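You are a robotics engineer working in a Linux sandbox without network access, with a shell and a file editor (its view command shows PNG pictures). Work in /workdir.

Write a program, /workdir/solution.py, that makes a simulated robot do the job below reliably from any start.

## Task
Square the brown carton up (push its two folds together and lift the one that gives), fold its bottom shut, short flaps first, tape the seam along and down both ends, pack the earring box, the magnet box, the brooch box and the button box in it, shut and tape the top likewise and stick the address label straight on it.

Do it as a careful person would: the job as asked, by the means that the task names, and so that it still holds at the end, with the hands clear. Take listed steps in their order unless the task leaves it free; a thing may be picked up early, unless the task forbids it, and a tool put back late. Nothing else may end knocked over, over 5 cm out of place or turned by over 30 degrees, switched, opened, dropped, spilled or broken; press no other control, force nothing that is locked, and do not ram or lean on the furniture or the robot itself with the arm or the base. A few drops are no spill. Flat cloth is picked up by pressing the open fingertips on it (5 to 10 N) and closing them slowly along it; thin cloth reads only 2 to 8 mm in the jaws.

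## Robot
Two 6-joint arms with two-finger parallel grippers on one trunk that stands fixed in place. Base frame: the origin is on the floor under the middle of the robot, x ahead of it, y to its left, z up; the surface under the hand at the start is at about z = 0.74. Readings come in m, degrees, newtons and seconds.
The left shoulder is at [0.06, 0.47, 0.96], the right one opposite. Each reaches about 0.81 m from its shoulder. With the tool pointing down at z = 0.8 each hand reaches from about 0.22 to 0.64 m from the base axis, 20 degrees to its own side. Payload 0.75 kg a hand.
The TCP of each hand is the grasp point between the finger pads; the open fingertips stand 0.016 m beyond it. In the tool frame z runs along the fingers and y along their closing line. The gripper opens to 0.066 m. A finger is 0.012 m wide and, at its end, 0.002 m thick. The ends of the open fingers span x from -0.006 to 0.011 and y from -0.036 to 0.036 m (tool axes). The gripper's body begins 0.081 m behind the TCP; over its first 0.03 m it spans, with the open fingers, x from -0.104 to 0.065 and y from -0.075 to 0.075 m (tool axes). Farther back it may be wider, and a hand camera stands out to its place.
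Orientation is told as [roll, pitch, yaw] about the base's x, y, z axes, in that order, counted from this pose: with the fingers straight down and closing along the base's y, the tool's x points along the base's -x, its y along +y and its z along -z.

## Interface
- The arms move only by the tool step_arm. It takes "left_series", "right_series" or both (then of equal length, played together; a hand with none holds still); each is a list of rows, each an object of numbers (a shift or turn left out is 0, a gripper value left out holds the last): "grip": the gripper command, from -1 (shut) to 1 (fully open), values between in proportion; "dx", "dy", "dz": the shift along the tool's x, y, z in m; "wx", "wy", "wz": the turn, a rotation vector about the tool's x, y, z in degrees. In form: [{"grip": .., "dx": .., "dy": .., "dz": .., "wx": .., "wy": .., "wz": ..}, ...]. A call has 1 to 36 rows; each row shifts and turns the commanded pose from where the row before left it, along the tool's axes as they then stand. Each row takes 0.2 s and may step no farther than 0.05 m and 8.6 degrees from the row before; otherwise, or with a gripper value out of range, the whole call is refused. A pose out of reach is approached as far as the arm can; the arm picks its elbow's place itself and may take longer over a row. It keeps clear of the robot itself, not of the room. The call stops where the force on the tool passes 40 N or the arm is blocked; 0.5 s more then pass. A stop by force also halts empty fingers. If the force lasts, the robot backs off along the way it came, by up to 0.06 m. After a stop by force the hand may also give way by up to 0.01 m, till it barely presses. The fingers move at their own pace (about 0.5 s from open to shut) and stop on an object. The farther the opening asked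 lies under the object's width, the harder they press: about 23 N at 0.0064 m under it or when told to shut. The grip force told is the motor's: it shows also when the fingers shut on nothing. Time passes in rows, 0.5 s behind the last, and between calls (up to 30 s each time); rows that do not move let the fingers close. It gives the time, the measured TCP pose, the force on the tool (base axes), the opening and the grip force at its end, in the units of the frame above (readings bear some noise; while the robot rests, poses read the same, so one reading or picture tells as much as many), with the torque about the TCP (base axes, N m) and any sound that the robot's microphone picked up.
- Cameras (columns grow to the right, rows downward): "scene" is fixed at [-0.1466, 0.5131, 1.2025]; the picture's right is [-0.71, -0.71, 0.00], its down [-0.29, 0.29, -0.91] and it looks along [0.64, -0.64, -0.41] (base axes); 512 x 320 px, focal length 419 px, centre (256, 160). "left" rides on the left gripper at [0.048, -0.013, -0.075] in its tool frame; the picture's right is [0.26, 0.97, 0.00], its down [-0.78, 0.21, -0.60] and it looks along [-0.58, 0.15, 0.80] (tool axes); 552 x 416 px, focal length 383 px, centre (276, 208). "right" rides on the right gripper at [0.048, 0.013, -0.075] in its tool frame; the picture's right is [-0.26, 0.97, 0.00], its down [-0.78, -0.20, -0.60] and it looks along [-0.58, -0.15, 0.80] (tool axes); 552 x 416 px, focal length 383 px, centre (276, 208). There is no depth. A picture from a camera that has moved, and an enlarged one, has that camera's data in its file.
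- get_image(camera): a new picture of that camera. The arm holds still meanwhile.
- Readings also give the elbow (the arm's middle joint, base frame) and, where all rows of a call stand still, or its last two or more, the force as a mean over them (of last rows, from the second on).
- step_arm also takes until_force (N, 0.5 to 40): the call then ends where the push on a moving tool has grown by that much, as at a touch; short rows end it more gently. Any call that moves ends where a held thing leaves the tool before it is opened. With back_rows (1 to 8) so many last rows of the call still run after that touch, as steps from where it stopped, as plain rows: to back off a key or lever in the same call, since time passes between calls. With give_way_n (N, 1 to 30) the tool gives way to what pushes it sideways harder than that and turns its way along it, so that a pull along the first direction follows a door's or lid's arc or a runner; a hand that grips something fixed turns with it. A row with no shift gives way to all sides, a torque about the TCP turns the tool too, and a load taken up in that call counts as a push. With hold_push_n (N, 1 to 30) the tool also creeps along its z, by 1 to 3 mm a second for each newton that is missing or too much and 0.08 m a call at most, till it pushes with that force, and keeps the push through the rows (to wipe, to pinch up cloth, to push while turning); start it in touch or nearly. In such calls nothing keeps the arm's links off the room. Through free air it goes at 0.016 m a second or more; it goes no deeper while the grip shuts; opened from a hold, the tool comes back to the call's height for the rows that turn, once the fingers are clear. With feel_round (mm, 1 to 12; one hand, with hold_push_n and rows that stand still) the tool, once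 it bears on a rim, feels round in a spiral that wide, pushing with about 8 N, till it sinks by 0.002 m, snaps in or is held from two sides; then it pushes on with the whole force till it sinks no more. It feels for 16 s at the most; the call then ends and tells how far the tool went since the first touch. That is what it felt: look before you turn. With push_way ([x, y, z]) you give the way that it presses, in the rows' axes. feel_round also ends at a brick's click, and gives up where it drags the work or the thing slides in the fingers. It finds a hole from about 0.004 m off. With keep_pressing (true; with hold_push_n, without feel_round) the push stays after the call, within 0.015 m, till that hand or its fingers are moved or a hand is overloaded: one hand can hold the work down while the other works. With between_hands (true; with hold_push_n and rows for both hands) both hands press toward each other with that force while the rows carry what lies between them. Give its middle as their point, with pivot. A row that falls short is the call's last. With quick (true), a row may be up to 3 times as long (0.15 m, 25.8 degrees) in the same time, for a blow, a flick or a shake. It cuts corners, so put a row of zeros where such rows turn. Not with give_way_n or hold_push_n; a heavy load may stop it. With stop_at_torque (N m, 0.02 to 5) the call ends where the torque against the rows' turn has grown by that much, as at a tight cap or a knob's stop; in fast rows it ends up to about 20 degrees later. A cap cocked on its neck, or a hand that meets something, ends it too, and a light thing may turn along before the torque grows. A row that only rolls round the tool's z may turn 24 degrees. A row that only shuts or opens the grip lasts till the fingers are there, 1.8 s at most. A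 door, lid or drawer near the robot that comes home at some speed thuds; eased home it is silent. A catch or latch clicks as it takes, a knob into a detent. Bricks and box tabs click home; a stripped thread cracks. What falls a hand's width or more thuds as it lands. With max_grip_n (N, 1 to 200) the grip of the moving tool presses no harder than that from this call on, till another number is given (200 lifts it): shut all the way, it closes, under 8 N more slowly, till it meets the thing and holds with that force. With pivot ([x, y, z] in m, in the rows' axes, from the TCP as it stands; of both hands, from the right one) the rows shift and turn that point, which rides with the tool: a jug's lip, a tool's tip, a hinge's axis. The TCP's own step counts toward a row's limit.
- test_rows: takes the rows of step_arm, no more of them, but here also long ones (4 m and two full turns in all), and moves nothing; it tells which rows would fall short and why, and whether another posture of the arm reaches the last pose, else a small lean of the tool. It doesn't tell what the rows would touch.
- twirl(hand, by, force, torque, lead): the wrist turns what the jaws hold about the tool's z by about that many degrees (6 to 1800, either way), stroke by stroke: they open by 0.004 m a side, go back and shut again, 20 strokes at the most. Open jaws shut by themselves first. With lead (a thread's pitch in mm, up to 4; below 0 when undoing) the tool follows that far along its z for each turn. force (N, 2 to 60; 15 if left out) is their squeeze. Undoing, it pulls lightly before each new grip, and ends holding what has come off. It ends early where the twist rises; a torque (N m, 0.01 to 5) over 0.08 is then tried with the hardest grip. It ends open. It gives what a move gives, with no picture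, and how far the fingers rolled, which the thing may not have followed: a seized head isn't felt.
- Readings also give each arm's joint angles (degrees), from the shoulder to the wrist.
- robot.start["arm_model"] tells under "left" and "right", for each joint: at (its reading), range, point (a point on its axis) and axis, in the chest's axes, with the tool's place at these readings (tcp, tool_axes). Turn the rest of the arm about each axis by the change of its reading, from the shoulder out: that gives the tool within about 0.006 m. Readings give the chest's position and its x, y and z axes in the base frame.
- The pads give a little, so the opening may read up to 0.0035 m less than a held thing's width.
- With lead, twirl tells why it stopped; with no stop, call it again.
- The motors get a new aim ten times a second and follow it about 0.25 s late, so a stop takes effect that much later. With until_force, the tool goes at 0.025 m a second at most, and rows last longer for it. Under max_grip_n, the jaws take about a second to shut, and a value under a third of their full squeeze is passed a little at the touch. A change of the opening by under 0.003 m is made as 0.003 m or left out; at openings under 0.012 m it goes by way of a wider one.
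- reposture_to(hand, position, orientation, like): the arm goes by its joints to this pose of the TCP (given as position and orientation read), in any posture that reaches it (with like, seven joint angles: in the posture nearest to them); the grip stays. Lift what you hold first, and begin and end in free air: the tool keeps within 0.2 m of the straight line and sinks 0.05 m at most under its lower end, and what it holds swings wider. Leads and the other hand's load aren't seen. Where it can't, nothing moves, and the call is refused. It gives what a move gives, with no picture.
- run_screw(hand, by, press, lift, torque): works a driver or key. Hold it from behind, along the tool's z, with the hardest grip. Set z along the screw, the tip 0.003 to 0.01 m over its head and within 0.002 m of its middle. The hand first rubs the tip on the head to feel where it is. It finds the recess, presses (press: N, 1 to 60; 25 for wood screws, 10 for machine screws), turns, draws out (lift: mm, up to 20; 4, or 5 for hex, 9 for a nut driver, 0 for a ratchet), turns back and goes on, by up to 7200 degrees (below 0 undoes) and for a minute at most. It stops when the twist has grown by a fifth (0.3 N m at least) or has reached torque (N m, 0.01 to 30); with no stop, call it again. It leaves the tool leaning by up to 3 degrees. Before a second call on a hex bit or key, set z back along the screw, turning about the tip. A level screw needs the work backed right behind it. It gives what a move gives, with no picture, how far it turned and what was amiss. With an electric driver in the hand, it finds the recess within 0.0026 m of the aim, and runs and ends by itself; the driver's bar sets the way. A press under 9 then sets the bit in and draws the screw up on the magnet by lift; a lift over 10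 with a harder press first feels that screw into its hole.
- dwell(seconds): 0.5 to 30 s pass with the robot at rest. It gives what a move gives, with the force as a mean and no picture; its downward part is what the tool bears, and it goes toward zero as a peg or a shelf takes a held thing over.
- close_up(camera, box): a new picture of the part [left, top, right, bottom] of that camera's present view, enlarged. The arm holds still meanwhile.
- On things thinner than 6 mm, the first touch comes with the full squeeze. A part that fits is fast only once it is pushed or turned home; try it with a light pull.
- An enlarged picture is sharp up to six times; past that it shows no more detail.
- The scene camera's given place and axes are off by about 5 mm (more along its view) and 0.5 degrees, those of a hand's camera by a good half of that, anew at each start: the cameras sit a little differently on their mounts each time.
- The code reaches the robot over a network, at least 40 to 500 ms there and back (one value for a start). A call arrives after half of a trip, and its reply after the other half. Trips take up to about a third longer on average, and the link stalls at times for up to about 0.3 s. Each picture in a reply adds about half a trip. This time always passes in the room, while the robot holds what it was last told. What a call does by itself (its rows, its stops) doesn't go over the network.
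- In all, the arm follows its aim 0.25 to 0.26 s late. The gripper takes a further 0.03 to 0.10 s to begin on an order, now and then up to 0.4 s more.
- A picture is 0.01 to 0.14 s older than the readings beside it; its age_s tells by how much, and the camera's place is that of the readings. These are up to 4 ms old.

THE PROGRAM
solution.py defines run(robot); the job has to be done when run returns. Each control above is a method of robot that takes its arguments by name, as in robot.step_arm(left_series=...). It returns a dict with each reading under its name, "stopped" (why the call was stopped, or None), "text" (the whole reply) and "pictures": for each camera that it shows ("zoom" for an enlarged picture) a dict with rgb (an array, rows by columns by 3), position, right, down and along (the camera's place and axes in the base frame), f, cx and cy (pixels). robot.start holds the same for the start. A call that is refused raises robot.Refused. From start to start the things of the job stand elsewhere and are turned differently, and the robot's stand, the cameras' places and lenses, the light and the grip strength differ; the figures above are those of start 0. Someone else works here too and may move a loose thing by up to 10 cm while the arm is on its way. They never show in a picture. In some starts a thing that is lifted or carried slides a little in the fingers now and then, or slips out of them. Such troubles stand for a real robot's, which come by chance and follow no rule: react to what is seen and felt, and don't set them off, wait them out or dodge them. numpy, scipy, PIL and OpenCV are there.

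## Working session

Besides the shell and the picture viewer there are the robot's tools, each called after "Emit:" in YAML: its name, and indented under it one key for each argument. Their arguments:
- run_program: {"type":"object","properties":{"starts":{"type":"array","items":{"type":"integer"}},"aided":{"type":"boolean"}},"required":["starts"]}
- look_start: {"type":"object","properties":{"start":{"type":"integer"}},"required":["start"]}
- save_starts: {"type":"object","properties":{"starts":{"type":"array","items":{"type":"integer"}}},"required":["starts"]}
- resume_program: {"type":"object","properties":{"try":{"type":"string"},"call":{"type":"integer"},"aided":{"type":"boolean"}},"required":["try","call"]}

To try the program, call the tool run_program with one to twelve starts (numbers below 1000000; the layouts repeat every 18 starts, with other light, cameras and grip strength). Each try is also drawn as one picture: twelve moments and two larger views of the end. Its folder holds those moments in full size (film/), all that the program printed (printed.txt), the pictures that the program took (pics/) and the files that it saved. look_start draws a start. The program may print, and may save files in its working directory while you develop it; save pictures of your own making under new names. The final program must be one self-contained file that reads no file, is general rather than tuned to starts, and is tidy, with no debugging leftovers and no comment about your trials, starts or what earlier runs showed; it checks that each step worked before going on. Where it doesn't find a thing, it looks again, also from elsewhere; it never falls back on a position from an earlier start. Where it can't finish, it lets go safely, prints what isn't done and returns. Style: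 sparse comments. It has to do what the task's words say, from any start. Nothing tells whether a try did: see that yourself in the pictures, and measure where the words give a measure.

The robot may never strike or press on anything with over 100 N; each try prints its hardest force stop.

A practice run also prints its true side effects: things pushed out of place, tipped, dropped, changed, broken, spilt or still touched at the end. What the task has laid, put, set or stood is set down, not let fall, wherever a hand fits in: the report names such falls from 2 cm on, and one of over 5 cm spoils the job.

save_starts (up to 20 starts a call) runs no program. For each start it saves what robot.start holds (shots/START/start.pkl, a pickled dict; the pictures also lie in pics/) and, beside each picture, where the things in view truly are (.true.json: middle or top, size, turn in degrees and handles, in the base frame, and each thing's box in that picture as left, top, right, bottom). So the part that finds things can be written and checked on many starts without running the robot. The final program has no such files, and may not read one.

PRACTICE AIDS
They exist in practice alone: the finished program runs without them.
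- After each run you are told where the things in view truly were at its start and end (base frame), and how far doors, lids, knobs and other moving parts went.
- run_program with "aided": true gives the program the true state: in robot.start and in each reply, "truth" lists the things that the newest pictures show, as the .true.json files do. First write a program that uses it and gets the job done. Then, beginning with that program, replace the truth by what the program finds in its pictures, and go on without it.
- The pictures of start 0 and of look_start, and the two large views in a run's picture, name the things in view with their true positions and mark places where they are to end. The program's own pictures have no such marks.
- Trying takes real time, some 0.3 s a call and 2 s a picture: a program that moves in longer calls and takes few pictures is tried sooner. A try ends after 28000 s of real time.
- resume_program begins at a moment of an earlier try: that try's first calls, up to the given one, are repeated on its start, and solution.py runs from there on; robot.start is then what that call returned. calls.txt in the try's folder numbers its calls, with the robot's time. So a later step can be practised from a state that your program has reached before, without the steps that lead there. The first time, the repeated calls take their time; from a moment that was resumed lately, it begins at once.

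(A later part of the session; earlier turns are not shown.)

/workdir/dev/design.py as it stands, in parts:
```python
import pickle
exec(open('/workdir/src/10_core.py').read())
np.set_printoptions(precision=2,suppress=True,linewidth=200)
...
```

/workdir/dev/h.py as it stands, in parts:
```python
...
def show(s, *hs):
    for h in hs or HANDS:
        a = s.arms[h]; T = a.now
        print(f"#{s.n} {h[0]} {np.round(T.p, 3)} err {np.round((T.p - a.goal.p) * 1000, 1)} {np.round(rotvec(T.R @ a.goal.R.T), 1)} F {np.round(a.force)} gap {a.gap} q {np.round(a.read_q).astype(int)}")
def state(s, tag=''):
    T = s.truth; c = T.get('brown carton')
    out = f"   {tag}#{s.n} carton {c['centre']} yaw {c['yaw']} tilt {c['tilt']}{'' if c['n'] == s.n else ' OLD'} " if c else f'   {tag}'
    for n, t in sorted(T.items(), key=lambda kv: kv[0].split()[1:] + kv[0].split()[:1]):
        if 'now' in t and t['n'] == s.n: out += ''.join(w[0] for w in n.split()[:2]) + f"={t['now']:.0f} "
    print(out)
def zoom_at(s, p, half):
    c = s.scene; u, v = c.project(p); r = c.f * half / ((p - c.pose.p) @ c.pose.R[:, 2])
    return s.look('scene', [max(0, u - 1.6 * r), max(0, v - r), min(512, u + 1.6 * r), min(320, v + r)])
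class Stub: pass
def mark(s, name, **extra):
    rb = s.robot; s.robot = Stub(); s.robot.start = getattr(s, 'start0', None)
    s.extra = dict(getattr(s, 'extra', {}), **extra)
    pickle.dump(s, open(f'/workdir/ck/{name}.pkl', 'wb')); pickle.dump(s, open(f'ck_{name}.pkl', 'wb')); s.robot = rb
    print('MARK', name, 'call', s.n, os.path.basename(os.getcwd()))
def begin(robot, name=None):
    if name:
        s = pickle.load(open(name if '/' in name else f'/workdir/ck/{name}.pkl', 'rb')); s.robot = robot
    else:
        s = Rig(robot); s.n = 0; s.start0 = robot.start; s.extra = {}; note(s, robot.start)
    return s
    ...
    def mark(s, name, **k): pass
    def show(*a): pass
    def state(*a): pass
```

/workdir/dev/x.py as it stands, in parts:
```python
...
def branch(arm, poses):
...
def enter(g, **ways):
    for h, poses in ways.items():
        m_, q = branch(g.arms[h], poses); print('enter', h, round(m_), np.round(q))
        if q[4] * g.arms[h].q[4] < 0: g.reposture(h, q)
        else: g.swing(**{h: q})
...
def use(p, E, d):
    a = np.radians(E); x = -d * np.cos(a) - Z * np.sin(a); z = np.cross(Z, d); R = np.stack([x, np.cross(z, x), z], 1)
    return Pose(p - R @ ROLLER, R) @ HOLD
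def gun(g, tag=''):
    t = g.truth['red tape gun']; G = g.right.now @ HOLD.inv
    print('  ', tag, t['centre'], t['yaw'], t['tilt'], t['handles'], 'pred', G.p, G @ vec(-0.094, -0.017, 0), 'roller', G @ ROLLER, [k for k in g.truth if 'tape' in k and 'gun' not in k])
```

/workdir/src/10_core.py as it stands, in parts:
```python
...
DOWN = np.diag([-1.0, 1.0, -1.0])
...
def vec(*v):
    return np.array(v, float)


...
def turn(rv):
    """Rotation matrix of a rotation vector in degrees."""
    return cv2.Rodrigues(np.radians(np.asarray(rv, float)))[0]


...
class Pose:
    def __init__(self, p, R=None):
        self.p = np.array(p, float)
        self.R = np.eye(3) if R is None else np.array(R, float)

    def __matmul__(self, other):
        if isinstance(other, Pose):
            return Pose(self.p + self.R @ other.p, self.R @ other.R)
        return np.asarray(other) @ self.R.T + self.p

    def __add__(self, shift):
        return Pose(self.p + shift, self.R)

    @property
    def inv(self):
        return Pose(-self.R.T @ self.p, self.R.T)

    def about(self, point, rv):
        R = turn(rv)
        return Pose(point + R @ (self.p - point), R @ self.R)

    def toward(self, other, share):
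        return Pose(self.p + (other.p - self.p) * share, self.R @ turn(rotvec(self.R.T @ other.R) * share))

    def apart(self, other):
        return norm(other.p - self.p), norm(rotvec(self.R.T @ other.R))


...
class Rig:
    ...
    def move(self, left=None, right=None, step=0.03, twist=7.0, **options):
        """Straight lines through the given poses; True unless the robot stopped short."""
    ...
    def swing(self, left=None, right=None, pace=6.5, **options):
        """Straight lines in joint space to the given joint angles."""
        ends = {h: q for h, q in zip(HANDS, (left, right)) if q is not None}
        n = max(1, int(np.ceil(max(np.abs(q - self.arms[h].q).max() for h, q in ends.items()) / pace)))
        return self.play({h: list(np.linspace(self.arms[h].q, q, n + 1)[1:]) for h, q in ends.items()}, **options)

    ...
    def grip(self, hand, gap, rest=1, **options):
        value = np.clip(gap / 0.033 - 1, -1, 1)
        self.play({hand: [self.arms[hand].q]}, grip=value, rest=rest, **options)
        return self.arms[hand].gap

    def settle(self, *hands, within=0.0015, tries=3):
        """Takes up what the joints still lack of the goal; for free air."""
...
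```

View /workdir/tmp/m1.png

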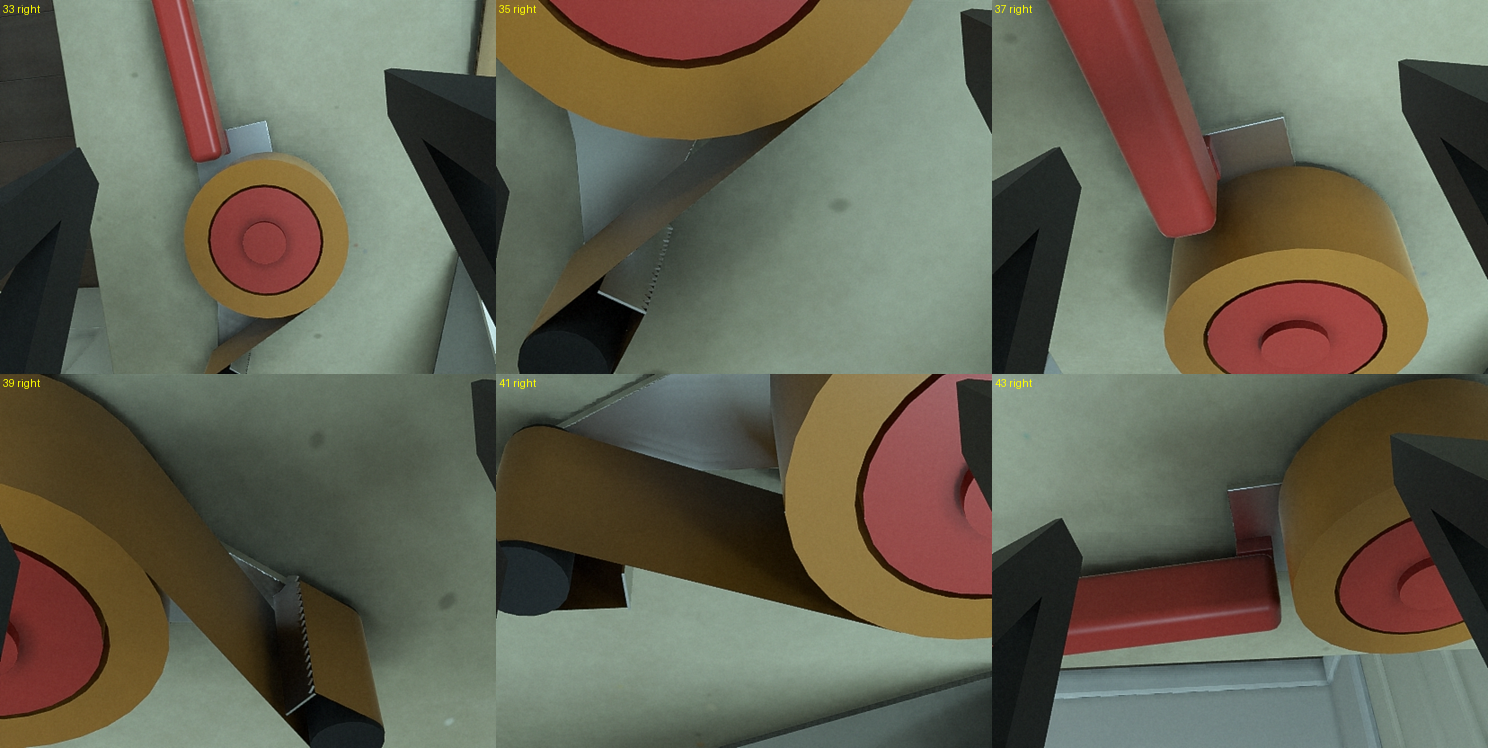

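View /workdir/tmp/m.png

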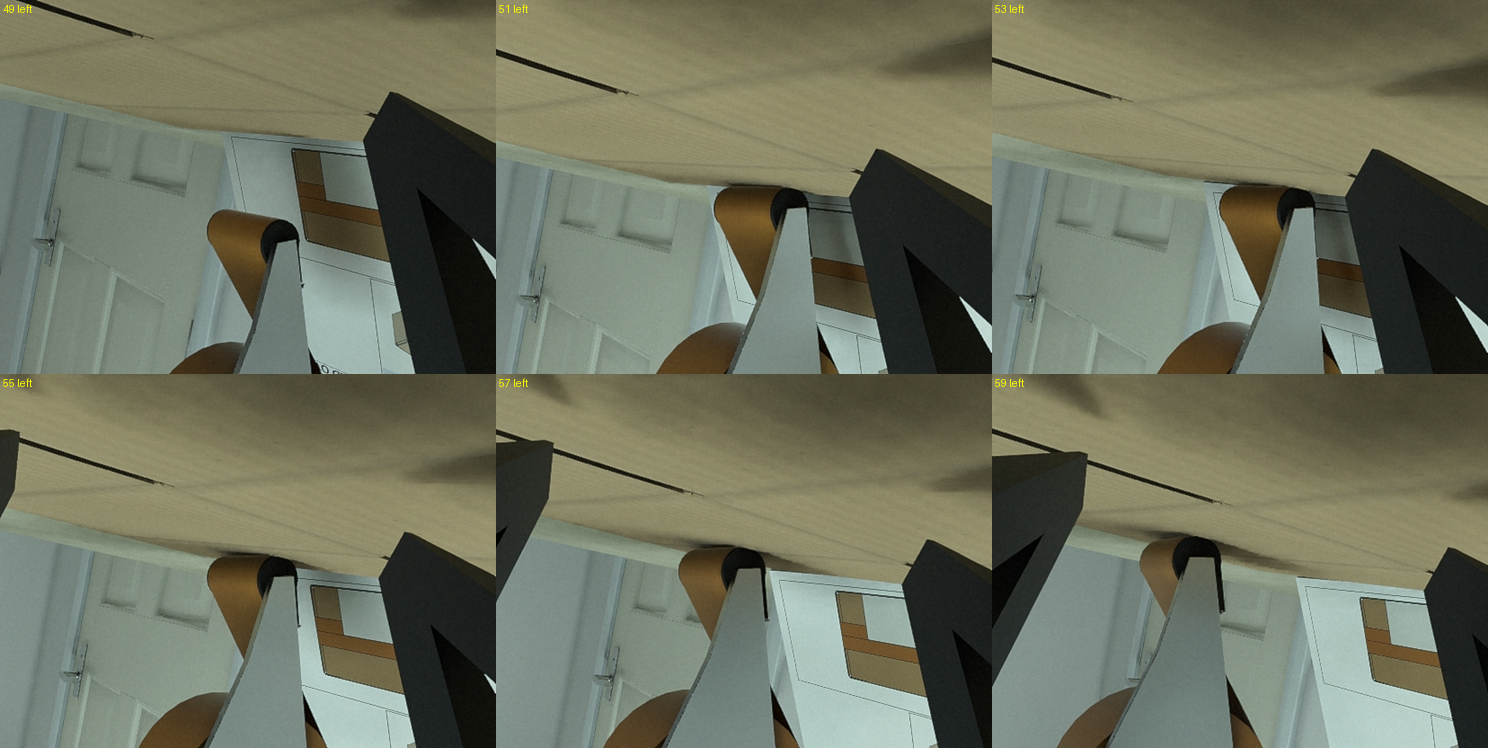

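```bash
cd /workdir
cat > solution.py <<'E'
import sys; sys.path.insert(0, '/workdir/dev')
from x import *
def run(robot):
    g = begin(robot, 'short1')
    B = Pose((0.401, -0.024, 0.915), turn(Z * -86)); u, v = B.R[:, 0], B.R[:, 1]
    def peek(tag=''): show(g); zoom_at(g, B.p, 0.2); state(g, tag)
    def F(h, a, off=0.004):
        s = 1 if h == 'left' else -1; f = np.radians(a); r = 0.06
        R = B.R @ turn(Y * -s * 42) @ turn(Z * (0 if s > 0 else 180)) @ DOWN
        p = vec(-s * 0.04, s * (0.0765 - r * np.sin(f) + (off + 0.006) * np.cos(f)), r * np.cos(f) + off * np.sin(f))
        return Pose(B @ p - R @ vec(0.009, 0, 0.016), R)
    g.move(**{h: g.arms[h].goal + Z * 0.09 + u * (-0.04 if h == 'left' else 0.04) for h in HANDS})
    enter(g, **{h: [F(h, 0, off=0.02) + Z * 0.07, F(h, 0), F(h, 90)] for h in HANDS})
    g.move(**{h: F(h, 0, off=0.02) for h in HANDS}, rest=1); g.settle(*HANDS)
    at = 0
    for top in (20, 45, 70, 90):
        g.move(**{h: [F(h, a) for a in np.linspace(at, top, 4)] for h in HANDS}, step=0.008, rest=1); peek(f'held {top}'); at = top
    g.move(**{h: F(h, 90, -0.006) for h in HANDS}, rest=1); peek('press')
    g.move(**{h: [F(h, a, 0.008) for a in (90, 70, 50, 30)] for h in HANDS}, step=0.012); peek('free')
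    mark(g, 'long0')
    G = Pose((0.496, -0.439, 0.772), turn(Z * 8)); T = G @ Pose((-0.047, -0.017, -0.005), DOWN)
    g.move(right=F('right', 30, 0.05) + u * 0.15)
    R = F('left', 0).R; H = Pose(B @ vec(-0.055, 0, 0) - R @ vec(0.009, 0, 0.016), R)
    g.move(left=[F('left', 30, 0.008) + Z * 0.04, H + Z * 0.09], grip=1, rest=2); g.settle('left')
    g.move(left=H + Z * 0.02, step=0.008); peek('half')
    g.move(left=H - Z * 0.004, step=0.008, rest=2); peek('hold')
    enter(g, right=[T + Z * 0.2, T])
    g.move(right=T + Z * 0.04, rest=1, grip=0.5); g.settle('right'); g.move(right=T, rest=1)
    g.grip('right', 0, rest=4)
    g.move(right=T + Z * 0.03, step=0.01); g.move(right=T + Z * 0.22, step=0.02, rest=2)
    U = use(B @ vec(0.17, 0, -0.045), 100, -u)
    U0 = use(B @ vec(0.25, 0, -0.03), 100, -u); m_, q = branch(g.right, [U0, U, use(B @ vec(0, 0, 0.015), 80, -u)])
    g.swing(right=q, pace=5)
    g.move(right=U, step=0.02, twist=5, rest=2); g.settle('right'); peek('gun'); gun(g)
    mark(g, 'tape0')
E
dev/dry
```

```text
enter left 17 [-36.  39.  40. -32.  74.  52.]
enter right 46 [ 46.   1.  98.  37.  56. -62.]
Traceback (most recent call last):
  File "<string>", line 2, in <module>
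    import runpy; runpy.run_path('/workdir/solution.py')['run'](None); print('dry ok')
                  ~~~~~~~~~~~~~~~~~~~~~~~~~~~~~~~~~~~~~~~~~~~~~^^^^^^
  File "/workdir/solution.py", line 26, in run
    g.move(left=H - Z * 0.004, step=0.008, rest=2); peek('hold')
                ~~^~~~~~~~~~~
TypeError: unsupported operand type(s) for -: 'Pose' and 'float'
```

Emit:
resume_program:
  try: "035_start1"
  call: 150
  aided: true

```text
start 1: the program crashed; ended at 366 s after 26 calls; force stops 0; side effects: order back bottom is still touched; order front bottom is still touched; picture: runs/037_start1/film.png
truly, at the start (base frame, m): brown carton middle [0.426, -0.021, 0.742], turned -97.0 degrees; earring box middle [0.309, 0.33, 0.753], turned -161.0 degrees; brown carton inside top [0.384, -0.016, 0.818], turned -97.0 degrees; magnet box middle [0.36, 0.175, 0.755], turned -72.0 degrees; brooch box middle [0.467, 0.209, 0.752], turned 169.0 degrees; button box middle [0.445, 0.319, 0.754], turned 4.0 degrees; address label middle [0.567, 0.21, 0.815], turned -76.0 degrees; brown carton front bottom flap middle [0.34, -0.011, 0.742], turned to 0.0 degrees (shut 90.0, open 0.0); brown carton left bottom flap middle [0.348, 0.018, 0.748], turned to 0.0 degrees (shut 90.0, open 0.0); brown carton back bottom flap middle [0.323, -0.16, 0.751], turned to 0.0 degrees (shut 90.0, open 0.0); brown carton left wall middle [0.43, 0.009, 0.748], turned to 2.0 degrees (shut 90.0, open 0.0); brown carton back wall middle [0.409, -0.17, 0.751], turned to 178.0 degrees (shut 90.0, open 0.0); brown carton left top flap middle [0.511, -0.001, 0.748], turned to 0.0 degrees (shut 90.0, open 0.0); brown carton front top flap middle [0.512, -0.031, 0.742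], turned to 0.0 degrees (shut 90.0, open 0.0); brown carton back top flap middle [0.495, -0.18, 0.751], turned to 0.0 degrees (shut 90.0, open 0.0); carton leaflet middle [0.684, -0.096, 0.873], turned -101.0 degrees
truly, at the end (base frame, m): brown carton middle [0.326, -0.027, 0.864], turned -83.0 degrees; earring box middle [0.309, 0.33, 0.753], turned -161.0 degrees; brown carton inside top [0.402, -0.018, 0.906], turned -83.0 degrees; magnet box middle [0.36, 0.175, 0.755], turned -72.0 degrees; brooch box middle [0.467, 0.209, 0.752], turned 169.0 degrees; button box middle [0.445, 0.319, 0.754], turned 4.0 degrees; address label middle [0.567, 0.21, 0.815], turned -76.0 degrees; brown carton left bottom flap middle [0.394, 0.048, 0.903], turned to 97.3 degrees (shut 90.0, open 0.0); brown carton front bottom flap middle [0.359, -0.023, 0.931], turned to 60.7 degrees (shut 90.0, open 0.0); brown carton back bottom flap middle [0.446, -0.017, 0.932], turned to 59.0 degrees (shut 90.0, open 0.0); brown carton left wall middle [0.39, 0.086, 0.864], turned to 88.5 degrees (shut 90.0, open 0.0); brown carton back wall middle [0.479, -0.013, 0.864], turned to 91.5 degrees (shut 90.0, open 0.0); brown carton right bottom flap middle [0.411, -0.088, 0.905], turned to 95.0 degrees (shut 90.0, open 0.0); brown carton left top flap middle [0.39, 0.085, 0.782], turned to 1.3 degrees (shut 90.0, open 0.0); brown carton right wall middle [0.415, -0.126, 0.864], turned to 88.5 degrees (shut 90.0, open 0.0); brown carton front top flap middle [0.327, -0.027, 0.778], turned to 1.1 degrees (shut 90.0, open 0.0)
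truly, parts that move: brown carton front bottom flap turns from 90 (shut) to 0 (open) degrees: 0 at the start, -1.4 to 88.1 on the way, 60.7 at the end; brown carton left bottom flap turns from 90 (shut) to 0 (open) degrees: 0 at the start, 0 to 104.6 on the way, 97.3 at the end; brown carton back bottom flap turns from 90 (shut) to 0 (open) degrees: 0 at the start, 0 to 81.5 on the way, 59 at the end; brown carton left wall turns from 90 (shut) to 0 (open) degrees: 2 at the start, 2 to 88.5 on the way, 88.5 at the end; brown carton back wall turns from 90 (shut) to 0 (open) degrees: 178 at the start, 91.5 to 178 on the way, 91.5 at the end; brown carton left top flap turns from 90 (shut) to 0 (open) degrees: 0 at the start, 0 to 1.3 on the way, 1.3 at the end; brown carton front top flap turns from 90 (shut) to 0 (open) degrees: 0 at the start, 0 to 2.2 on the way, 1.1 at the end; brown carton back top flap turns from 90 (shut) to 0 (open) degrees: 0 at the start, -0.5 to 0.4 on the way, -0.5 at the end
Traceback (most recent call last):
  File "solution.py", line 26, in run
    g.move(left=H - Z * 0.004, step=0.008, rest=2); peek('hold')
                ~~^~~~~~~~~~~
TypeError: unsupported operand type(s) for -: 'Pose' and 'float'
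```

```bash
cd /workdir; cat $(dev/L)/log.txt | cut -c1-200; dev/sv -c 3 -s 0.8 -9
```

```text
enter left 17 [-36.  39.  40. -32.  74.  52.]
enter right 46 [ 46.   1.  98.  37.  56. -62.]
#158 l [0.471 0.031 0.996] err [8.1 6.1 5.2] [-0.3 -0.9  0.5] F [19. -8.  3.] gap 0.0 q [-36  31  68 -40  57  61]
#158 r [ 0.335 -0.073  0.996] err [-3.8 -0.5  5.4] [0.4 0.1 0.1] F [-12.  -7.   1.] gap 0.0 q [ 42   9 101  47  48 -73]
   held 20#159 carton [0.327, -0.025, 0.864] yaw -84.0 tilt 90 bb=10 fb=12 lb=104 rb=104 bt=0 ft=1 bw=93 lw=87 rw=87 
#160 l [0.45  0.03  0.989] err [11.1  7.3 11. ] [-0.7 -1.5  1. ] F [16. -4.  4.] gap 0.0 q [-37  27  76 -41  52  63]
#160 r [ 0.359 -0.069  0.986] err [-3.9  1.4  8.3] [ 0.8 -0.1  0. ] F [-12.  -8.   4.] gap 0.0 q [ 40  13  98  49  49 -76]
   held 45#161 carton [0.327, -0.025, 0.864] yaw -83.0 tilt 90 bb=27 fb=32 lb=104 rb=104 bt=0 ft=1 bw=93 lw=87 rw=87 
#162 l [0.429 0.025 0.973] err [ 8.   3.4 15.5] [-1.1 -1.6  0.7] F [15. -7.  6.] gap 0.0 q [-39  25  82 -44  47  65]
#162 r [ 0.377 -0.068  0.968] err [-3.8  2.  10.4] [ 1.  -0.2  0.4] F [-9. -6.  5.] gap 0.0 q [ 38  17  96  50  48 -79]
   held 70#163 carton [0.326, -0.025, 0.864] yaw -83.0 tilt 90 bb=51 fb=57 lb=104 rb=104 ft=1 lt=1 bw=93 lw=87 rw=87 
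#164 l [0.419 0.02  0.955] err [ 4.1 -1.  17.8] [-1.7 -1.6  0.6] F [3. 0. 8.] gap 0.0 q [-41  26  85 -46  44  68]
#164 r [ 0.386 -0.066  0.948] err [-1.8  2.7 11.5] [ 1.4 -0.8  0.2] F [1. 3. 8.] gap 0.0 q [ 38  19  96  53  46 -83]
   held 90#165 carton [0.325, -0.026, 0.864] yaw -83.0 tilt 90 bb=71 fb=77 lb=104 rb=104 ft=2 lt=1 bw=93 lw=87 rw=87 
#166 l [0.417 0.019 0.944] err [ 2.6 -1.7 17.3] [-1.5 -1.2  0.2] F [3. 1. 9.] gap 0.0 q [-41  26  86 -48  43  70]
#166 r [ 0.387 -0.067  0.937] err [-0.2  2.2 10.4] [ 1.3 -0.7  0.2] F [0. 4. 8.] gap 0.0 q [ 38  21  97  54  45 -85]
   press#167 carton [0.325, -0.026, 0.864] yaw -83.0 tilt 90 bb=82 fb=88 lb=97 rb=95 ft=2 lt=1 bw=92 lw=88 rw=88 
#168 l [0.456 0.024 0.996] err [-0.7 -0.   7.1] [-0.6 -0.7 -0.1] F [-13.   9.  -4.] gap 0.0 q [-37  29  71 -41  56  61]
#168 r [ 0.347 -0.073  0.987] err [ 1.2 -0.6 -1.5] [ 0.2 -0.  -0.1] F [11.  8. -1.] gap 0.0 q [ 41  11 100  48  48 -75]
   free#169 carton [0.325, -0.027, 0.864] yaw -83.0 tilt 90 bb=42 fb=46 lb=97 rb=95 bt=-0 ft=2 bw=92 lw=88 rw=88 
MARK long0 call 169 037_start1
#175 l [0.396 0.033 0.961] err [-0.7 -2.3  8.6] [-0.9 -0.5 -0.5] F [ 2. -2.  8.] gap 0.0659 q [-41  21  90 -46  44  68]
#175 r [ 0.319 -0.225  1.011] err [-1.3 -0.5  1.2] [ 0.2 -0.3  0. ] F [ 6.  3. -1.] gap 0.0 q [ 22 -10 121  49  61 -90]
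   half#176 carton [0.326, -0.027, 0.864] yaw -83.0 tilt 90 bb=59 fb=61 lb=97 rb=95 ft=1 lt=1 bw=92 lw=88 rw=88 
[159, 161, 163, 165, 167, 169, 176]
```

View /workdir/tmp/m.png

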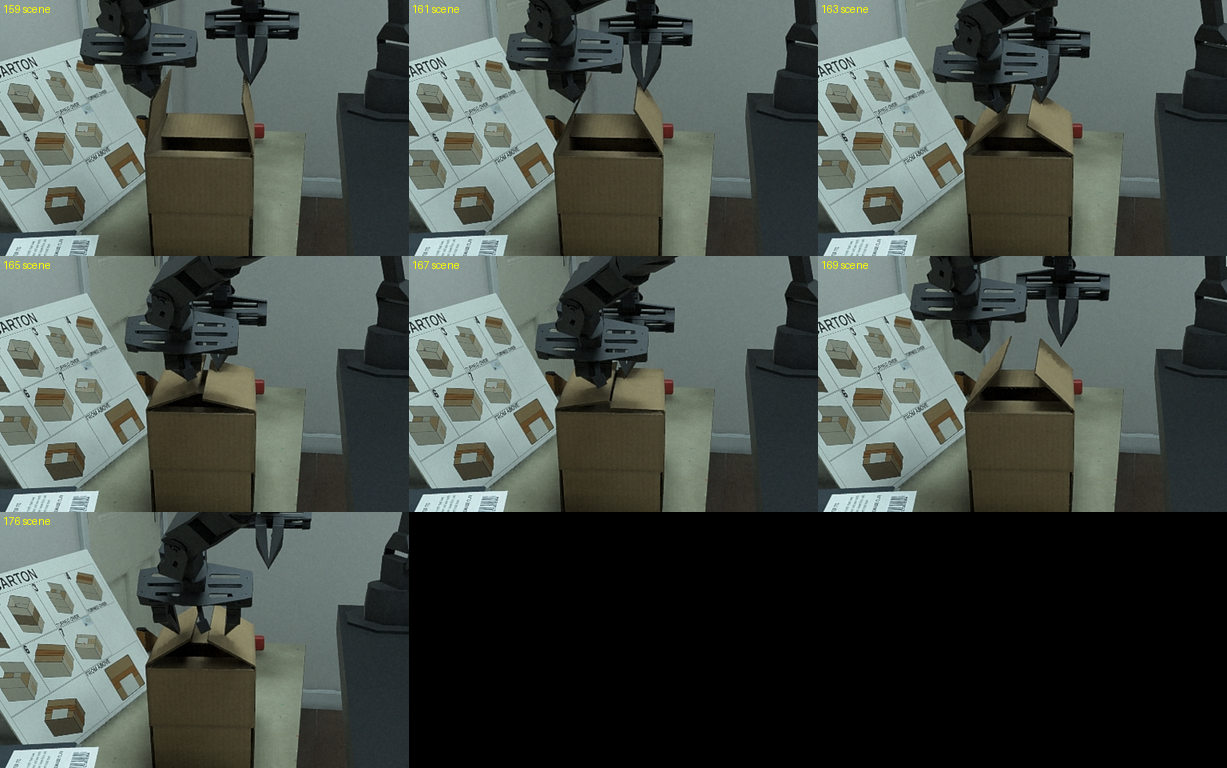

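```bash
cd /workdir; python3 - <<'E'
p='src/10_core.py'; s=open(p).read()
s=s.replace("""    @property
    def inv(self):""","""    def __sub__(self, shift):
        return Pose(self.p - shift, self.R)

    @property
    def inv(self):""",1)
open(p,'w').write(s)
E
cat > solution.py <<'E'
import sys; sys.path.insert(0, '/workdir/dev')
from x import *
def run(robot):
    g = begin(robot, 'long0')
    B = Pose((0.402, -0.018, 0.915), turn(Z * -83)); u, v = B.R[:, 0], B.R[:, 1]
    def peek(tag=''): show(g); zoom_at(g, B.p, 0.2); state(g, tag)
    G = Pose((0.496, -0.439, 0.772), turn(Z * 8)); T = G @ Pose((-0.047, -0.017, -0.005), DOWN)
    g.move(right=g.right.goal + u * 0.15)
    R = B.R @ turn(Y * -42) @ DOWN; H = Pose(B @ vec(-0.06, 0, 0) - R @ vec(0.009, 0, 0.016), R)
    g.move(left=[g.left.goal + Z * 0.04, H + Z * 0.09], grip=1, rest=2); g.settle('left')
    g.move(left=H - Z * 0.025, step=0.008, rest=2); peek('hold')
    enter(g, right=[T + Z * 0.2, T])
    g.move(right=T + Z * 0.04, rest=1, grip=0.5); g.settle('right'); g.move(right=T, rest=1)
    g.grip('right', 0, rest=4)
    g.move(right=T + Z * 0.03, step=0.01); g.move(right=T + Z * 0.22, step=0.02, rest=2)
    U = use(B @ vec(0.15, 0, -0.055), 100, -u)
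    U0 = use(B @ vec(0.25, 0, -0.03), 100, -u); m_, q = branch(g.right, [U0, U, use(B @ vec(0, 0, 0.015), 80, -u)])
    g.swing(right=q, pace=5)
    g.move(right=U, step=0.02, twist=5, rest=2); g.settle('right'); peek('gun'); gun(g)
    mark(g, 'tape0')
    W = lambda x, z, E=100: use(B @ vec(x, 0, z), E, -u)
    g.move(right=W(0.1085 + 0.013 - 0.004, -0.055), step=0.005, rest=2); peek('touch'); gun(g)
    g.move(right=W(0.1085 + 0.013 - 0.004, -0.005), step=0.005, rest=2); peek('up'); gun(g)
    g.move(right=[W(0.1085 + 0.009 * np.cos(a), 0.009 * np.sin(a) - 0.003) for a in np.radians((30, 60, 90))] + [W(0.07, 0.003, 90)], step=0.005, rest=2); peek('top'); gun(g)
    g.move(right=W(0.03, 0.003, 80), step=0.005, rest=2); peek('top'); gun(g)
    g.move(right=W(0.03, 0.04, 80), step=0.005, rest=2); peek('lift'); gun(g)
E
dev/dry
```

```text
enter right 38 [ 1.  8. 97.  0. 74. -7.]
    [0.496, -0.439, 0.769] 8.0 0 [[0.406, -0.469, 0.769]] pred [ 0.4298 -0.2447  0.9822] [ 0.4298 -0.2443  1.0778] roller [ 0.4203 -0.1669  0.86  ] []
    [0.496, -0.439, 0.769] 8.0 0 [[0.406, -0.469, 0.769]] pred [ 0.4259 -0.2125  0.9822] [ 0.4258 -0.212   1.0778] roller [ 0.4163 -0.1346  0.86  ] []
    [0.496, -0.439, 0.769] 8.0 0 [[0.406, -0.469, 0.769]] pred [ 0.4259 -0.2125  1.0322] [ 0.4258 -0.212   1.1278] roller [ 0.4163 -0.1346  0.91  ] []
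    [0.496, -0.439, 0.769] 8.0 0 [[0.406, -0.469, 0.769]] pred [ 0.4174 -0.1431  1.052 ] [ 0.4153 -0.1262  1.146 ] roller [ 0.4105 -0.0875  0.918 ] []
    [0.496, -0.439, 0.769] 8.0 0 [[0.406, -0.469, 0.769]] pred [ 0.4095 -0.0794  1.0597] [ 0.4055 -0.0466  1.1493] roller [ 0.4057 -0.0478  0.918 ] []
    [0.496, -0.439, 0.769] 8.0 0 [[0.406, -0.469, 0.769]] pred [ 0.4095 -0.0794  1.0967] [ 0.4055 -0.0466  1.1863] roller [ 0.4057 -0.0478  0.955 ] []
dry ok
```

Emit:
resume_program:
  try: "037_start1"
  call: 169
  aided: true

```text
start 1: the program ran to its end; ended at 415 s after 29 calls; force stops 0; side effects: order back bottom is still touched; order front bottom is still touched; order gun is still touched; picture: runs/038_start1/film.png
truly, at the start (base frame, m): brown carton middle [0.426, -0.021, 0.742], turned -97.0 degrees; earring box middle [0.309, 0.33, 0.753], turned -161.0 degrees; brown carton inside top [0.384, -0.016, 0.818], turned -97.0 degrees; magnet box middle [0.36, 0.175, 0.755], turned -72.0 degrees; brooch box middle [0.467, 0.209, 0.752], turned 169.0 degrees; button box middle [0.445, 0.319, 0.754], turned 4.0 degrees; address label middle [0.567, 0.21, 0.815], turned -76.0 degrees; brown carton front bottom flap middle [0.34, -0.011, 0.742], turned to 0.0 degrees (shut 90.0, open 0.0); brown carton left bottom flap middle [0.348, 0.018, 0.748], turned to 0.0 degrees (shut 90.0, open 0.0); brown carton back bottom flap middle [0.323, -0.16, 0.751], turned to 0.0 degrees (shut 90.0, open 0.0); brown carton left wall middle [0.43, 0.009, 0.748], turned to 2.0 degrees (shut 90.0, open 0.0); brown carton back wall middle [0.409, -0.17, 0.751], turned to 178.0 degrees (shut 90.0, open 0.0); brown carton left top flap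 middle [0.511, -0.001, 0.748], turned to 0.0 degrees (shut 90.0, open 0.0); brown carton front top flap middle [0.512, -0.031, 0.742], turned to 0.0 degrees (shut 90.0, open 0.0); brown carton back top flap middle [0.495, -0.18, 0.751], turned to 0.0 degrees (shut 90.0, open 0.0); carton leaflet middle [0.684, -0.096, 0.873], turned -101.0 degrees
truly, at the end (base frame, m): brown carton middle [0.328, -0.03, 0.864], turned -83.0 degrees; earring box middle [0.309, 0.33, 0.753], turned -161.0 degrees; brown carton inside top [0.404, -0.021, 0.906], turned -83.0 degrees; magnet box middle [0.36, 0.175, 0.755], turned -72.0 degrees; brooch box middle [0.467, 0.209, 0.752], turned 169.0 degrees; button box middle [0.445, 0.319, 0.754], turned 4.0 degrees; address label middle [0.567, 0.21, 0.815], turned -76.0 degrees; brown carton left bottom flap middle [0.396, 0.047, 0.903], turned to 97.3 degrees (shut 90.0, open 0.0); brown carton back bottom flap middle [0.443, -0.017, 0.912], turned to 90.7 degrees (shut 90.0, open 0.0); brown carton left wall middle [0.392, 0.085, 0.864], turned to 89.5 degrees (shut 90.0, open 0.0); brown carton front bottom flap middle [0.366, -0.025, 0.912], turned to 90.8 degrees (shut 90.0, open 0.0); red tape gun middle [0.41, -0.073, 1.094], turned -109.0 degrees; brown carton back wall middle [0.48, -0.013, 0.864], turned to 90.5 degrees (shut 90.0, open 0.0); brown carton right bottom flap middle [0.412, -0.09, 0.904], turned to 96.1 degrees (shut 90.0, open 0.0); brown carton left top flap middle [0.392, 0.084, 0.782], turned to 1.3 degrees (shut 90.0, open 0.0); brown carton back top flap middle [0.48, -0.013, 0.778], turned to 1.3 degrees (shut 90.0, open 0.0)
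truly, parts that move: brown carton front bottom flap turns from 90 (shut) to 0 (open) degrees: 0 at the start, -1.4 to 90.8 on the way, 90.8 at the end; brown carton left bottom flap turns from 90 (shut) to 0 (open) degrees: 0 at the start, 0 to 104.6 on the way, 97.3 at the end; brown carton back bottom flap turns from 90 (shut) to 0 (open) degrees: 0 at the start, 0 to 90.7 on the way, 90.7 at the end; brown carton left wall turns from 90 (shut) to 0 (open) degrees: 2 at the start, 2 to 89.5 on the way, 89.5 at the end; brown carton back wall turns from 90 (shut) to 0 (open) degrees: 178 at the start, 90.5 to 178 on the way, 90.5 at the end; brown carton left top flap turns from 90 (shut) to 0 (open) degrees: 0 at the start, 0 to 1.3 on the way, 1.3 at the end; brown carton front top flap turns from 90 (shut) to 0 (open) degrees: 0 at the start, 0 to 2.2 on the way, 1.9 at the end; brown carton back top flap turns from 90 (shut) to 0 (open) degrees: 0 at the start, -0.5 to 1.7 on the way, 1.3 at the end
```

```bash
cd /workdir; cat $(dev/L)/log.txt | cut -c1-200; dev/sv -c 3 -s 0.9 -6
```

```text
#175 l [0.4   0.042 0.935] err [ 5.6 -3.1 27.1] [-2.7 -1.4  0.5] F [ 1.  4. 21.] gap 0.0647 q [-40  21  97 -54  36  75]
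#175 r [ 0.363 -0.222  0.989] err [-0.8 -1.4  0.6] [ 0.3 -0.3 -0.2] F [ 6.  3. -3.] gap 0.0 q [ 19   0 115  51  60 -94]
   hold#176 carton [0.328, -0.029, 0.864] yaw -83.0 tilt 90 bb=89 fb=91 lb=97 rb=95 bt=2 lt=1 bw=91 lw=89 rw=89 
enter right 38 [ 1.  8. 97.  0. 74. -7.]
#187 l [0.4   0.042 0.935] err [ 5.7 -3.2 26.9] [-3.  -1.2  1.1] F [-1.  5. 21.] gap 0.0647 q [-40  21  97 -54  36  75]
#187 r [ 0.434 -0.235  1.038] err [0.3 1.1 0.2] [ 0.2  0.1 -0.2] F [ 2.  0. -9.] gap 0.0218 q [  40   -9  119  -42   28 -107]
   gun#188 carton [0.328, -0.029, 0.864] yaw -83.0 tilt 90 bb=90 fb=91 lb=97 rb=95 bt=2 lt=1 bw=91 lw=89 
    [0.436, -0.239, 0.98] 97.0 90 [[0.436, -0.237, 1.075]] pred [ 0.43   -0.2434  0.9824] [ 0.4301 -0.2433  1.078 ] roller [ 0.4205 -0.1652  0.8605] []
MARK tape0 call 188 038_start1
#189 l [0.4   0.042 0.935] err [ 5.7 -3.2 26.9] [-3.  -1.2  1.1] F [-1.  5. 21.] gap 0.0647 q [-40  21  97 -54  36  75]
#189 r [ 0.431 -0.207  1.038] err [ 1.4 -2.7  0.8] [-0.7 -0.8  0.1] F [ -6. -11.  -5.] gap 0.0218 q [  45   -6  116  -47   31 -101]
   touch#190 carton [0.328, -0.029, 0.864] yaw -83.0 tilt 90 bb=90 fb=91 lb=97 rb=95 bt=2 lt=1 bw=91 lw=89 
    [0.433, -0.211, 0.981] 93.0 91 [[0.432, -0.208, 1.076]] pred [ 0.4281 -0.2159  0.9831] [ 0.4266 -0.2143  1.0786] roller [ 0.4202 -0.1396  0.8598] []
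#191 l [0.4   0.042 0.935] err [ 5.8 -3.2 26.9] [-3.  -1.3  1.1] F [ 3.  3. 22.] gap 0.0647 q [-40  21  97 -54  36  75]
#191 r [ 0.433 -0.205  1.082] err [ 2.7 -1.  -5.8] [-1.4  0.  -0.1] F [  3.   0. -12.] gap 0.0218 q [  45   -7  108  -37   38 -113]
   up#192 carton [0.328, -0.029, 0.864] yaw -83.0 tilt 90 bb=90 fb=91 lb=97 rb=95 bt=2 lt=1 bw=91 lw=89 
    [0.434, -0.21, 1.024] 98.0 90 [[0.434, -0.206, 1.119]] pred [ 0.4285 -0.2147  1.0267] [ 0.4285 -0.212   1.1222] roller [ 0.4191 -0.1398  0.9026] []
   TEXT 193 ['heard: rip']
#193 l [0.4   0.042 0.935] err [ 5.7 -3.1 26.9] [-3.  -1.3  1.2] F [ 2.  3. 21.] gap 0.0647 q [-40  21  98 -54  36  75]
#193 r [ 0.43  -0.135  1.106] err [ 9.4 -9.7  1.2] [-2.8 -0.9 -0.2] F [ -5. -17.  -9.] gap 0.0242 q [  56    5   89  -43   57 -114]
   top#194 carton [0.328, -0.029, 0.864] yaw -83.0 tilt 90 bb=90 fb=91 lb=97 rb=95 bt=2 lt=1 bw=91 lw=89 
    [0.434, -0.158, 1.054] -84.0 89 [[0.429, -0.121, 1.141]] pred [ 0.4275 -0.1553  1.0541] [ 0.424  -0.1339  1.1471] roller [ 0.423  -0.1063  0.9174] []
   TEXT 195 ['heard: rip, rip']
#195 l [0.4   0.042 0.935] err [ 5.5 -3.1 26.7] [-2.9 -1.   1.4] F [ 1.  3. 21.] gap 0.0651 q [-40  21  98 -54  36  74]
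#195 r [ 0.415 -0.056  1.122] err [ 3.8 -2.6 13. ] [ 0.2 -1.6  0.1] F [ -6. -13.  -4.] gap 0.0257 q [  64   20   66  -46   72 -119]
   top#196 carton [0.328, -0.03, 0.864] yaw -83.0 tilt 90 bb=91 fb=91 lb=97 rb=96 bt=1 lt=1 bw=90 lw=90 
    [0.419, -0.088, 1.076] -89.0 85 [[0.415, -0.036, 1.154]] pred [ 0.4148 -0.0818  1.0726] [ 0.4082 -0.0494  1.1622] roller [ 0.4149 -0.0496  0.931 ] []
   TEXT 197 ['heard: rip']
#197 l [0.4   0.042 0.935] err [ 5.4 -3.1 26.7] [-3.  -1.   1.5] F [-0.  3. 21.] gap 0.0651 q [-40  21  98 -54  36  74]
#197 r [ 0.412 -0.051  1.148] err [0.5 1.8 2.1] [ 0.7 -0.4 -0.4] F [ -5. -13. -10.] gap 0.0218 q [  64   22   57  -44   77 -124]
   lift#198 carton [0.328, -0.03, 0.864] yaw -83.0 tilt 90 bb=91 fb=91 lb=97 rb=96 bt=1 lt=1 bw=90 lw=90 
    [0.41, -0.073, 1.094] -109.0 85 [[0.414, -0.039, 1.183]] pred [ 0.4102 -0.077   1.0984] [ 0.4058 -0.0453  1.1884] roller [ 0.4074 -0.0436  0.9571] []
[176, 188, 190, 192, 194, 196, 198]
```

View /workdir/tmp/m.png

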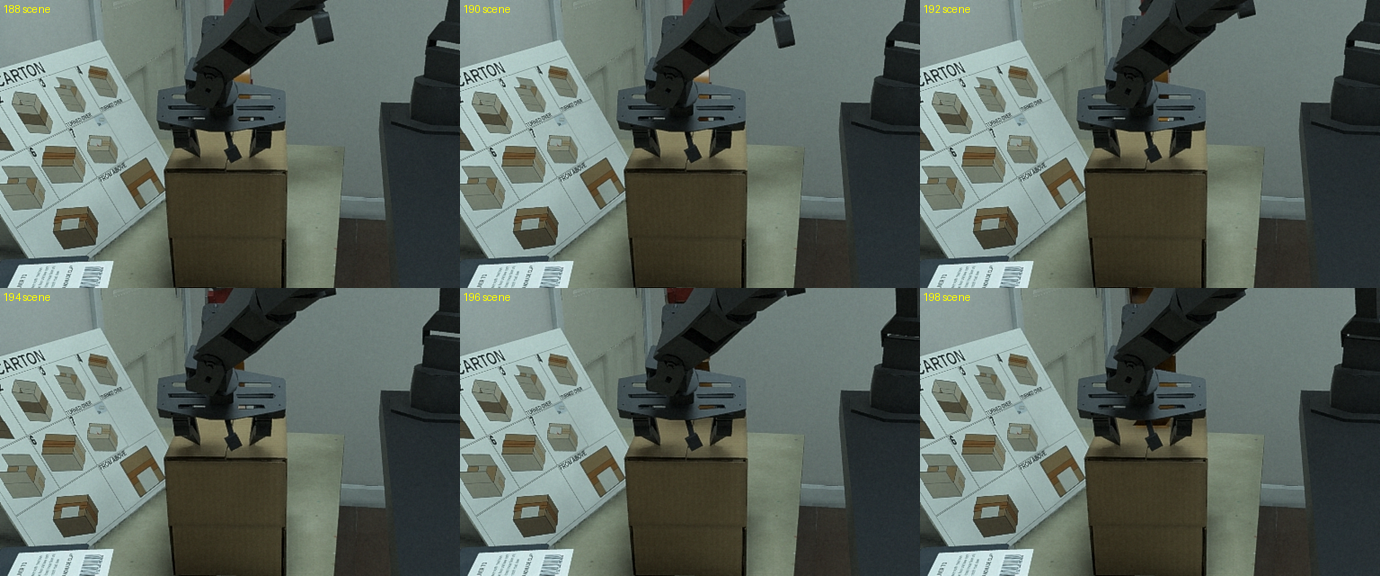

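```bash
cd /workdir
cat > solution.py <<'E'
import sys; sys.path.insert(0, '/workdir/dev')
from x import *
def run(robot):
    g = begin(robot, 'tape0')
    B = Pose((0.404, -0.02, 0.915), turn(Z * -83)); u, v = B.R[:, 0], B.R[:, 1]
    def peek(tag=''): show(g, 'right'); zoom_at(g, B @ vec(0.05, 0, 0.05), 0.14); state(g, tag); gun(g)
    W = lambda x, z, E=100: use(B @ vec(x, 0, z), E, -u)
    g.move(right=W(0.1085 + 0.013 - 0.004, -0.055), step=0.005, rest=2)
    g.move(right=W(0.1085 + 0.013 - 0.004, -0.005), step=0.005, rest=2)
    g.move(right=[W(0.1085 + 0.009 * np.cos(a), 0.009 * np.sin(a) - 0.003) for a in np.radians((30, 60, 90))] + [W(0.07, 0.003, 90)], step=0.005, rest=2)
    g.move(right=W(0.03, 0.003, 80), step=0.005, rest=2)
    g.move(left=[g.left.goal + Z * 0.06, g.left.goal + Z * 0.08 - u * 0.25], step=0.02); peek('left off')
    mark(g, 'tape1')
    g.move(right=W(0.03, 0.04, 80), step=0.005, rest=2); peek('lift')
    g.move(right=W(0.03, 0.08, 80), step=0.005, rest=2); peek('lift')
    g.move(right=W(0.05, 0.08, 100), step=0.005, rest=2); peek('tilt')
    g.move(right=W(0.08, 0.08, 120), step=0.005, rest=2); peek('tilt')
    g.move(right=W(0.10, 0.12, 120), step=0.005, rest=2); peek('tilt')
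E
dev/dry | grep -v pred
```

```text
dry ok
```

Emit:
resume_program:
  try: "038_start1"
  call: 188
  aided: true

```text
start 1: the program ran to its end; ended at 435 s after 16 calls; force stops 0; side effects: order gun is still touched; picture: runs/039_start1/film.png
truly, at the start (base frame, m): brown carton middle [0.426, -0.021, 0.742], turned -97.0 degrees; earring box middle [0.309, 0.33, 0.753], turned -161.0 degrees; brown carton inside top [0.384, -0.016, 0.818], turned -97.0 degrees; magnet box middle [0.36, 0.175, 0.755], turned -72.0 degrees; brooch box middle [0.467, 0.209, 0.752], turned 169.0 degrees; button box middle [0.445, 0.319, 0.754], turned 4.0 degrees; address label middle [0.567, 0.21, 0.815], turned -76.0 degrees; brown carton front bottom flap middle [0.34, -0.011, 0.742], turned to 0.0 degrees (shut 90.0, open 0.0); brown carton left bottom flap middle [0.348, 0.018, 0.748], turned to 0.0 degrees (shut 90.0, open 0.0); brown carton back bottom flap middle [0.323, -0.16, 0.751], turned to 0.0 degrees (shut 90.0, open 0.0); brown carton left wall middle [0.43, 0.009, 0.748], turned to 2.0 degrees (shut 90.0, open 0.0); brown carton back wall middle [0.409, -0.17, 0.751], turned to 178.0 degrees (shut 90.0, open 0.0); brown carton left top flap middle [0.511, -0.001, 0.748], turned to 0.0 degrees (shut 90.0, open 0.0); brown carton front top flap middle [0.512, -0.031, 0.742], turned to 0.0 degrees (shut 90.0, open 0.0); brown carton back top flap middle [0.495, -0.18, 0.751], turned to 0.0 degrees (shut 90.0, open 0.0); carton leaflet middle [0.684, -0.096, 0.873], turned -101.0 degrees
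truly, at the end (base frame, m): brown carton middle [0.323, -0.029, 0.864], turned -83.0 degrees; earring box middle [0.309, 0.33, 0.753], turned -161.0 degrees; magnet box middle [0.36, 0.175, 0.755], turned -72.0 degrees; brooch box middle [0.467, 0.209, 0.752], turned 169.0 degrees; button box middle [0.445, 0.319, 0.754], turned 4.0 degrees; address label middle [0.567, 0.21, 0.815], turned -76.0 degrees; red tape gun middle [0.431, -0.229, 1.117], turned 112.0 degrees; brown carton left wall middle [0.387, 0.085, 0.864], turned to 89.4 degrees (shut 90.0, open 0.0); brown carton left bottom flap middle [0.391, 0.047, 0.903], turned to 97.3 degrees (shut 90.0, open 0.0); brown carton left top flap middle [0.387, 0.084, 0.782], turned to 1.3 degrees (shut 90.0, open 0.0); brown carton right bottom flap middle [0.408, -0.09, 0.904], turned to 95.9 degrees (shut 90.0, open 0.0); label feeder middle [0.593, 0.217, 0.777], turned -76.0 degrees; brown carton front bottom flap middle [0.361, -0.025, 0.913], turned to 89.4 degrees (shut 90.0, open 0.0); brown carton right wall middle [0.412, -0.127, 0.864], turned to 89.4 degrees (shut 90.0, open 0.0); brown carton back bottom flap middle [0.438, -0.017, 0.912], turned to 90.6 degrees (shut 90.0, open 0.0); brown carton back wall middle [0.476, -0.013, 0.864], turned to 90.6 degrees (shut 90.0, open 0.0)
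truly, parts that move: brown carton front bottom flap turns from 90 (shut) to 0 (open) degrees: 0 at the start, 0 to 90.7 on the way, 89.4 at the end; brown carton left bottom flap turns from 90 (shut) to 0 (open) degrees: 0 at the start, 0 to 97.3 on the way, 97.3 at the end; brown carton back bottom flap turns from 90 (shut) to 0 (open) degrees: 0 at the start, 0 to 90.7 on the way, 90.6 at the end; brown carton left wall turns from 90 (shut) to 0 (open) degrees: 2 at the start, 2 to 89.4 on the way, 89.4 at the end; brown carton back wall turns from 90 (shut) to 0 (open) degrees: 178 at the start, 90.6 to 178 on the way, 90.6 at the end; brown carton left top flap turns from 90 (shut) to 0 (open) degrees: 0 at the start, 0 to 1.3 on the way, 1.3 at the end; brown carton front top flap turns from 90 (shut) to 0 (open) degrees: 0 at the start, 0 to 1.9 on the way, 1.9 at the end; brown carton back top flap turns from 90 (shut) to 0 (open) degrees: 0 at the start, -0.5 to 1.8 on the way, 1.4 at the end
```

```bash
cd /workdir; cat $(dev/L)/log.txt | cut -c1-200; dev/sv -c 3 -s 0.9 -6
```

```text
   TEXT 191 ['heard: rip']
   TEXT 192 ['heard: rip, rip']
#193 r [ 0.417 -0.057  1.123] err [ 3.7 -2.  13.6] [ 0.5 -1.8  0.1] F [ -4. -11.  -2.] gap 0.0254 q [  64   20   66  -46   71 -119]
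   left off#194 carton [0.324, -0.03, 0.864] yaw -83.0 tilt 90 bb=91 fb=90 lb=97 rb=96 lt=1 bw=91 lw=89 rw=89 
    [0.421, -0.089, 1.076] -91.0 84 [[0.417, -0.038, 1.155]] pred [ 0.4168 -0.083   1.0731] [ 0.41   -0.0509  1.1628] roller [ 0.4173 -0.0502  0.9316] []
MARK tape1 call 194 039_start1
   TEXT 195 ['heard: rip']
#195 r [ 0.414 -0.054  1.149] err [0.2 0.7 2.9] [ 0.9 -0.5 -0.4] F [ -7. -16. -12.] gap 0.0218 q [  64   22   58  -44   77 -124]
   lift#196 carton [0.323, -0.029, 0.864] yaw -83.0 tilt 90 bb=91 fb=89 lb=97 rb=96 lt=1 bw=91 lw=89 rw=89 
    [0.411, -0.075, 1.096] -118.0 83 [[0.417, -0.042, 1.184]] pred [ 0.412  -0.08    1.0991] [ 0.4074 -0.0485  1.1892] roller [ 0.4097 -0.0461  0.9579] []
#197 r [ 0.414 -0.054  1.189] err [0.2 0.9 3.2] [ 0.9 -0.3 -0.6] F [ -7. -18. -15.] gap 0.0218 q [  64   25   44  -43   84 -131]
   lift#198 carton [0.323, -0.029, 0.864] yaw -83.0 tilt 90 bb=91 fb=89 lb=97 rb=96 lt=1 bw=91 lw=89 
    [0.41, -0.075, 1.135] -119.0 83 [[0.418, -0.042, 1.224]] pred [ 0.4117 -0.0797  1.1394] [ 0.4075 -0.0482  1.2295] roller [ 0.409  -0.0458  0.9982] []
#199 r [ 0.425 -0.136  1.169] err [ 1.6  2.9 -3.6] [-0.3  0.2 -0.4] F [ 6. 10. -0.] gap 0.0218 q [  53    1   82  -32   57 -118]
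   tilt#200 carton [0.323, -0.029, 0.864] yaw -83.0 tilt 90 bb=91 fb=89 lb=97 rb=96 lt=1 lw=89 rw=89 
    [0.42, -0.14, 1.11] 136.0 83 [[0.432, -0.137, 1.204]] pred [ 0.421  -0.1448  1.1137] [ 0.4213 -0.1439  1.2093] roller [ 0.4115 -0.0675  0.9911] []
#201 r [ 0.436 -0.224  1.136] err [ 1.5  1.2 -1.7] [-0.9 -0.3 -0.3] F [10.  8. -1.] gap 0.0218 q [  35  -14  108  -10   29 -127]
   tilt#202 carton [0.323, -0.029, 0.864] yaw -83.0 tilt 90 bb=91 fb=89 lb=97 rb=96 lt=1 lw=89 rw=89 
    [0.429, -0.209, 1.077] 111.0 84 [[0.444, -0.237, 1.167]] pred [ 0.4296 -0.2136  1.0812] [ 0.4329 -0.2443  1.1716] roller [ 0.4165 -0.1003  0.9913] []
   TEXT 203 ['heard: snap']
#203 r [ 0.438 -0.244  1.174] err [ 1.7  0.6 -3.2] [-0.6 -0.2 -0.1] F [ 2.  2. -9.] gap 0.0218 q [  31  -16  103   -1   36 -136]
   tilt#204 carton [0.323, -0.029, 0.864] yaw -83.0 tilt 90 bb=91 fb=89 lb=97 rb=96 lt=1 lw=89 rw=89 
    [0.431, -0.229, 1.116] 112.0 84 [[0.446, -0.257, 1.206]] pred [ 0.4322 -0.2339  1.1197] [ 0.4358 -0.265   1.2099] roller [ 0.4186 -0.1202  1.0304] []
[194, 196, 198, 200, 202, 204]
```

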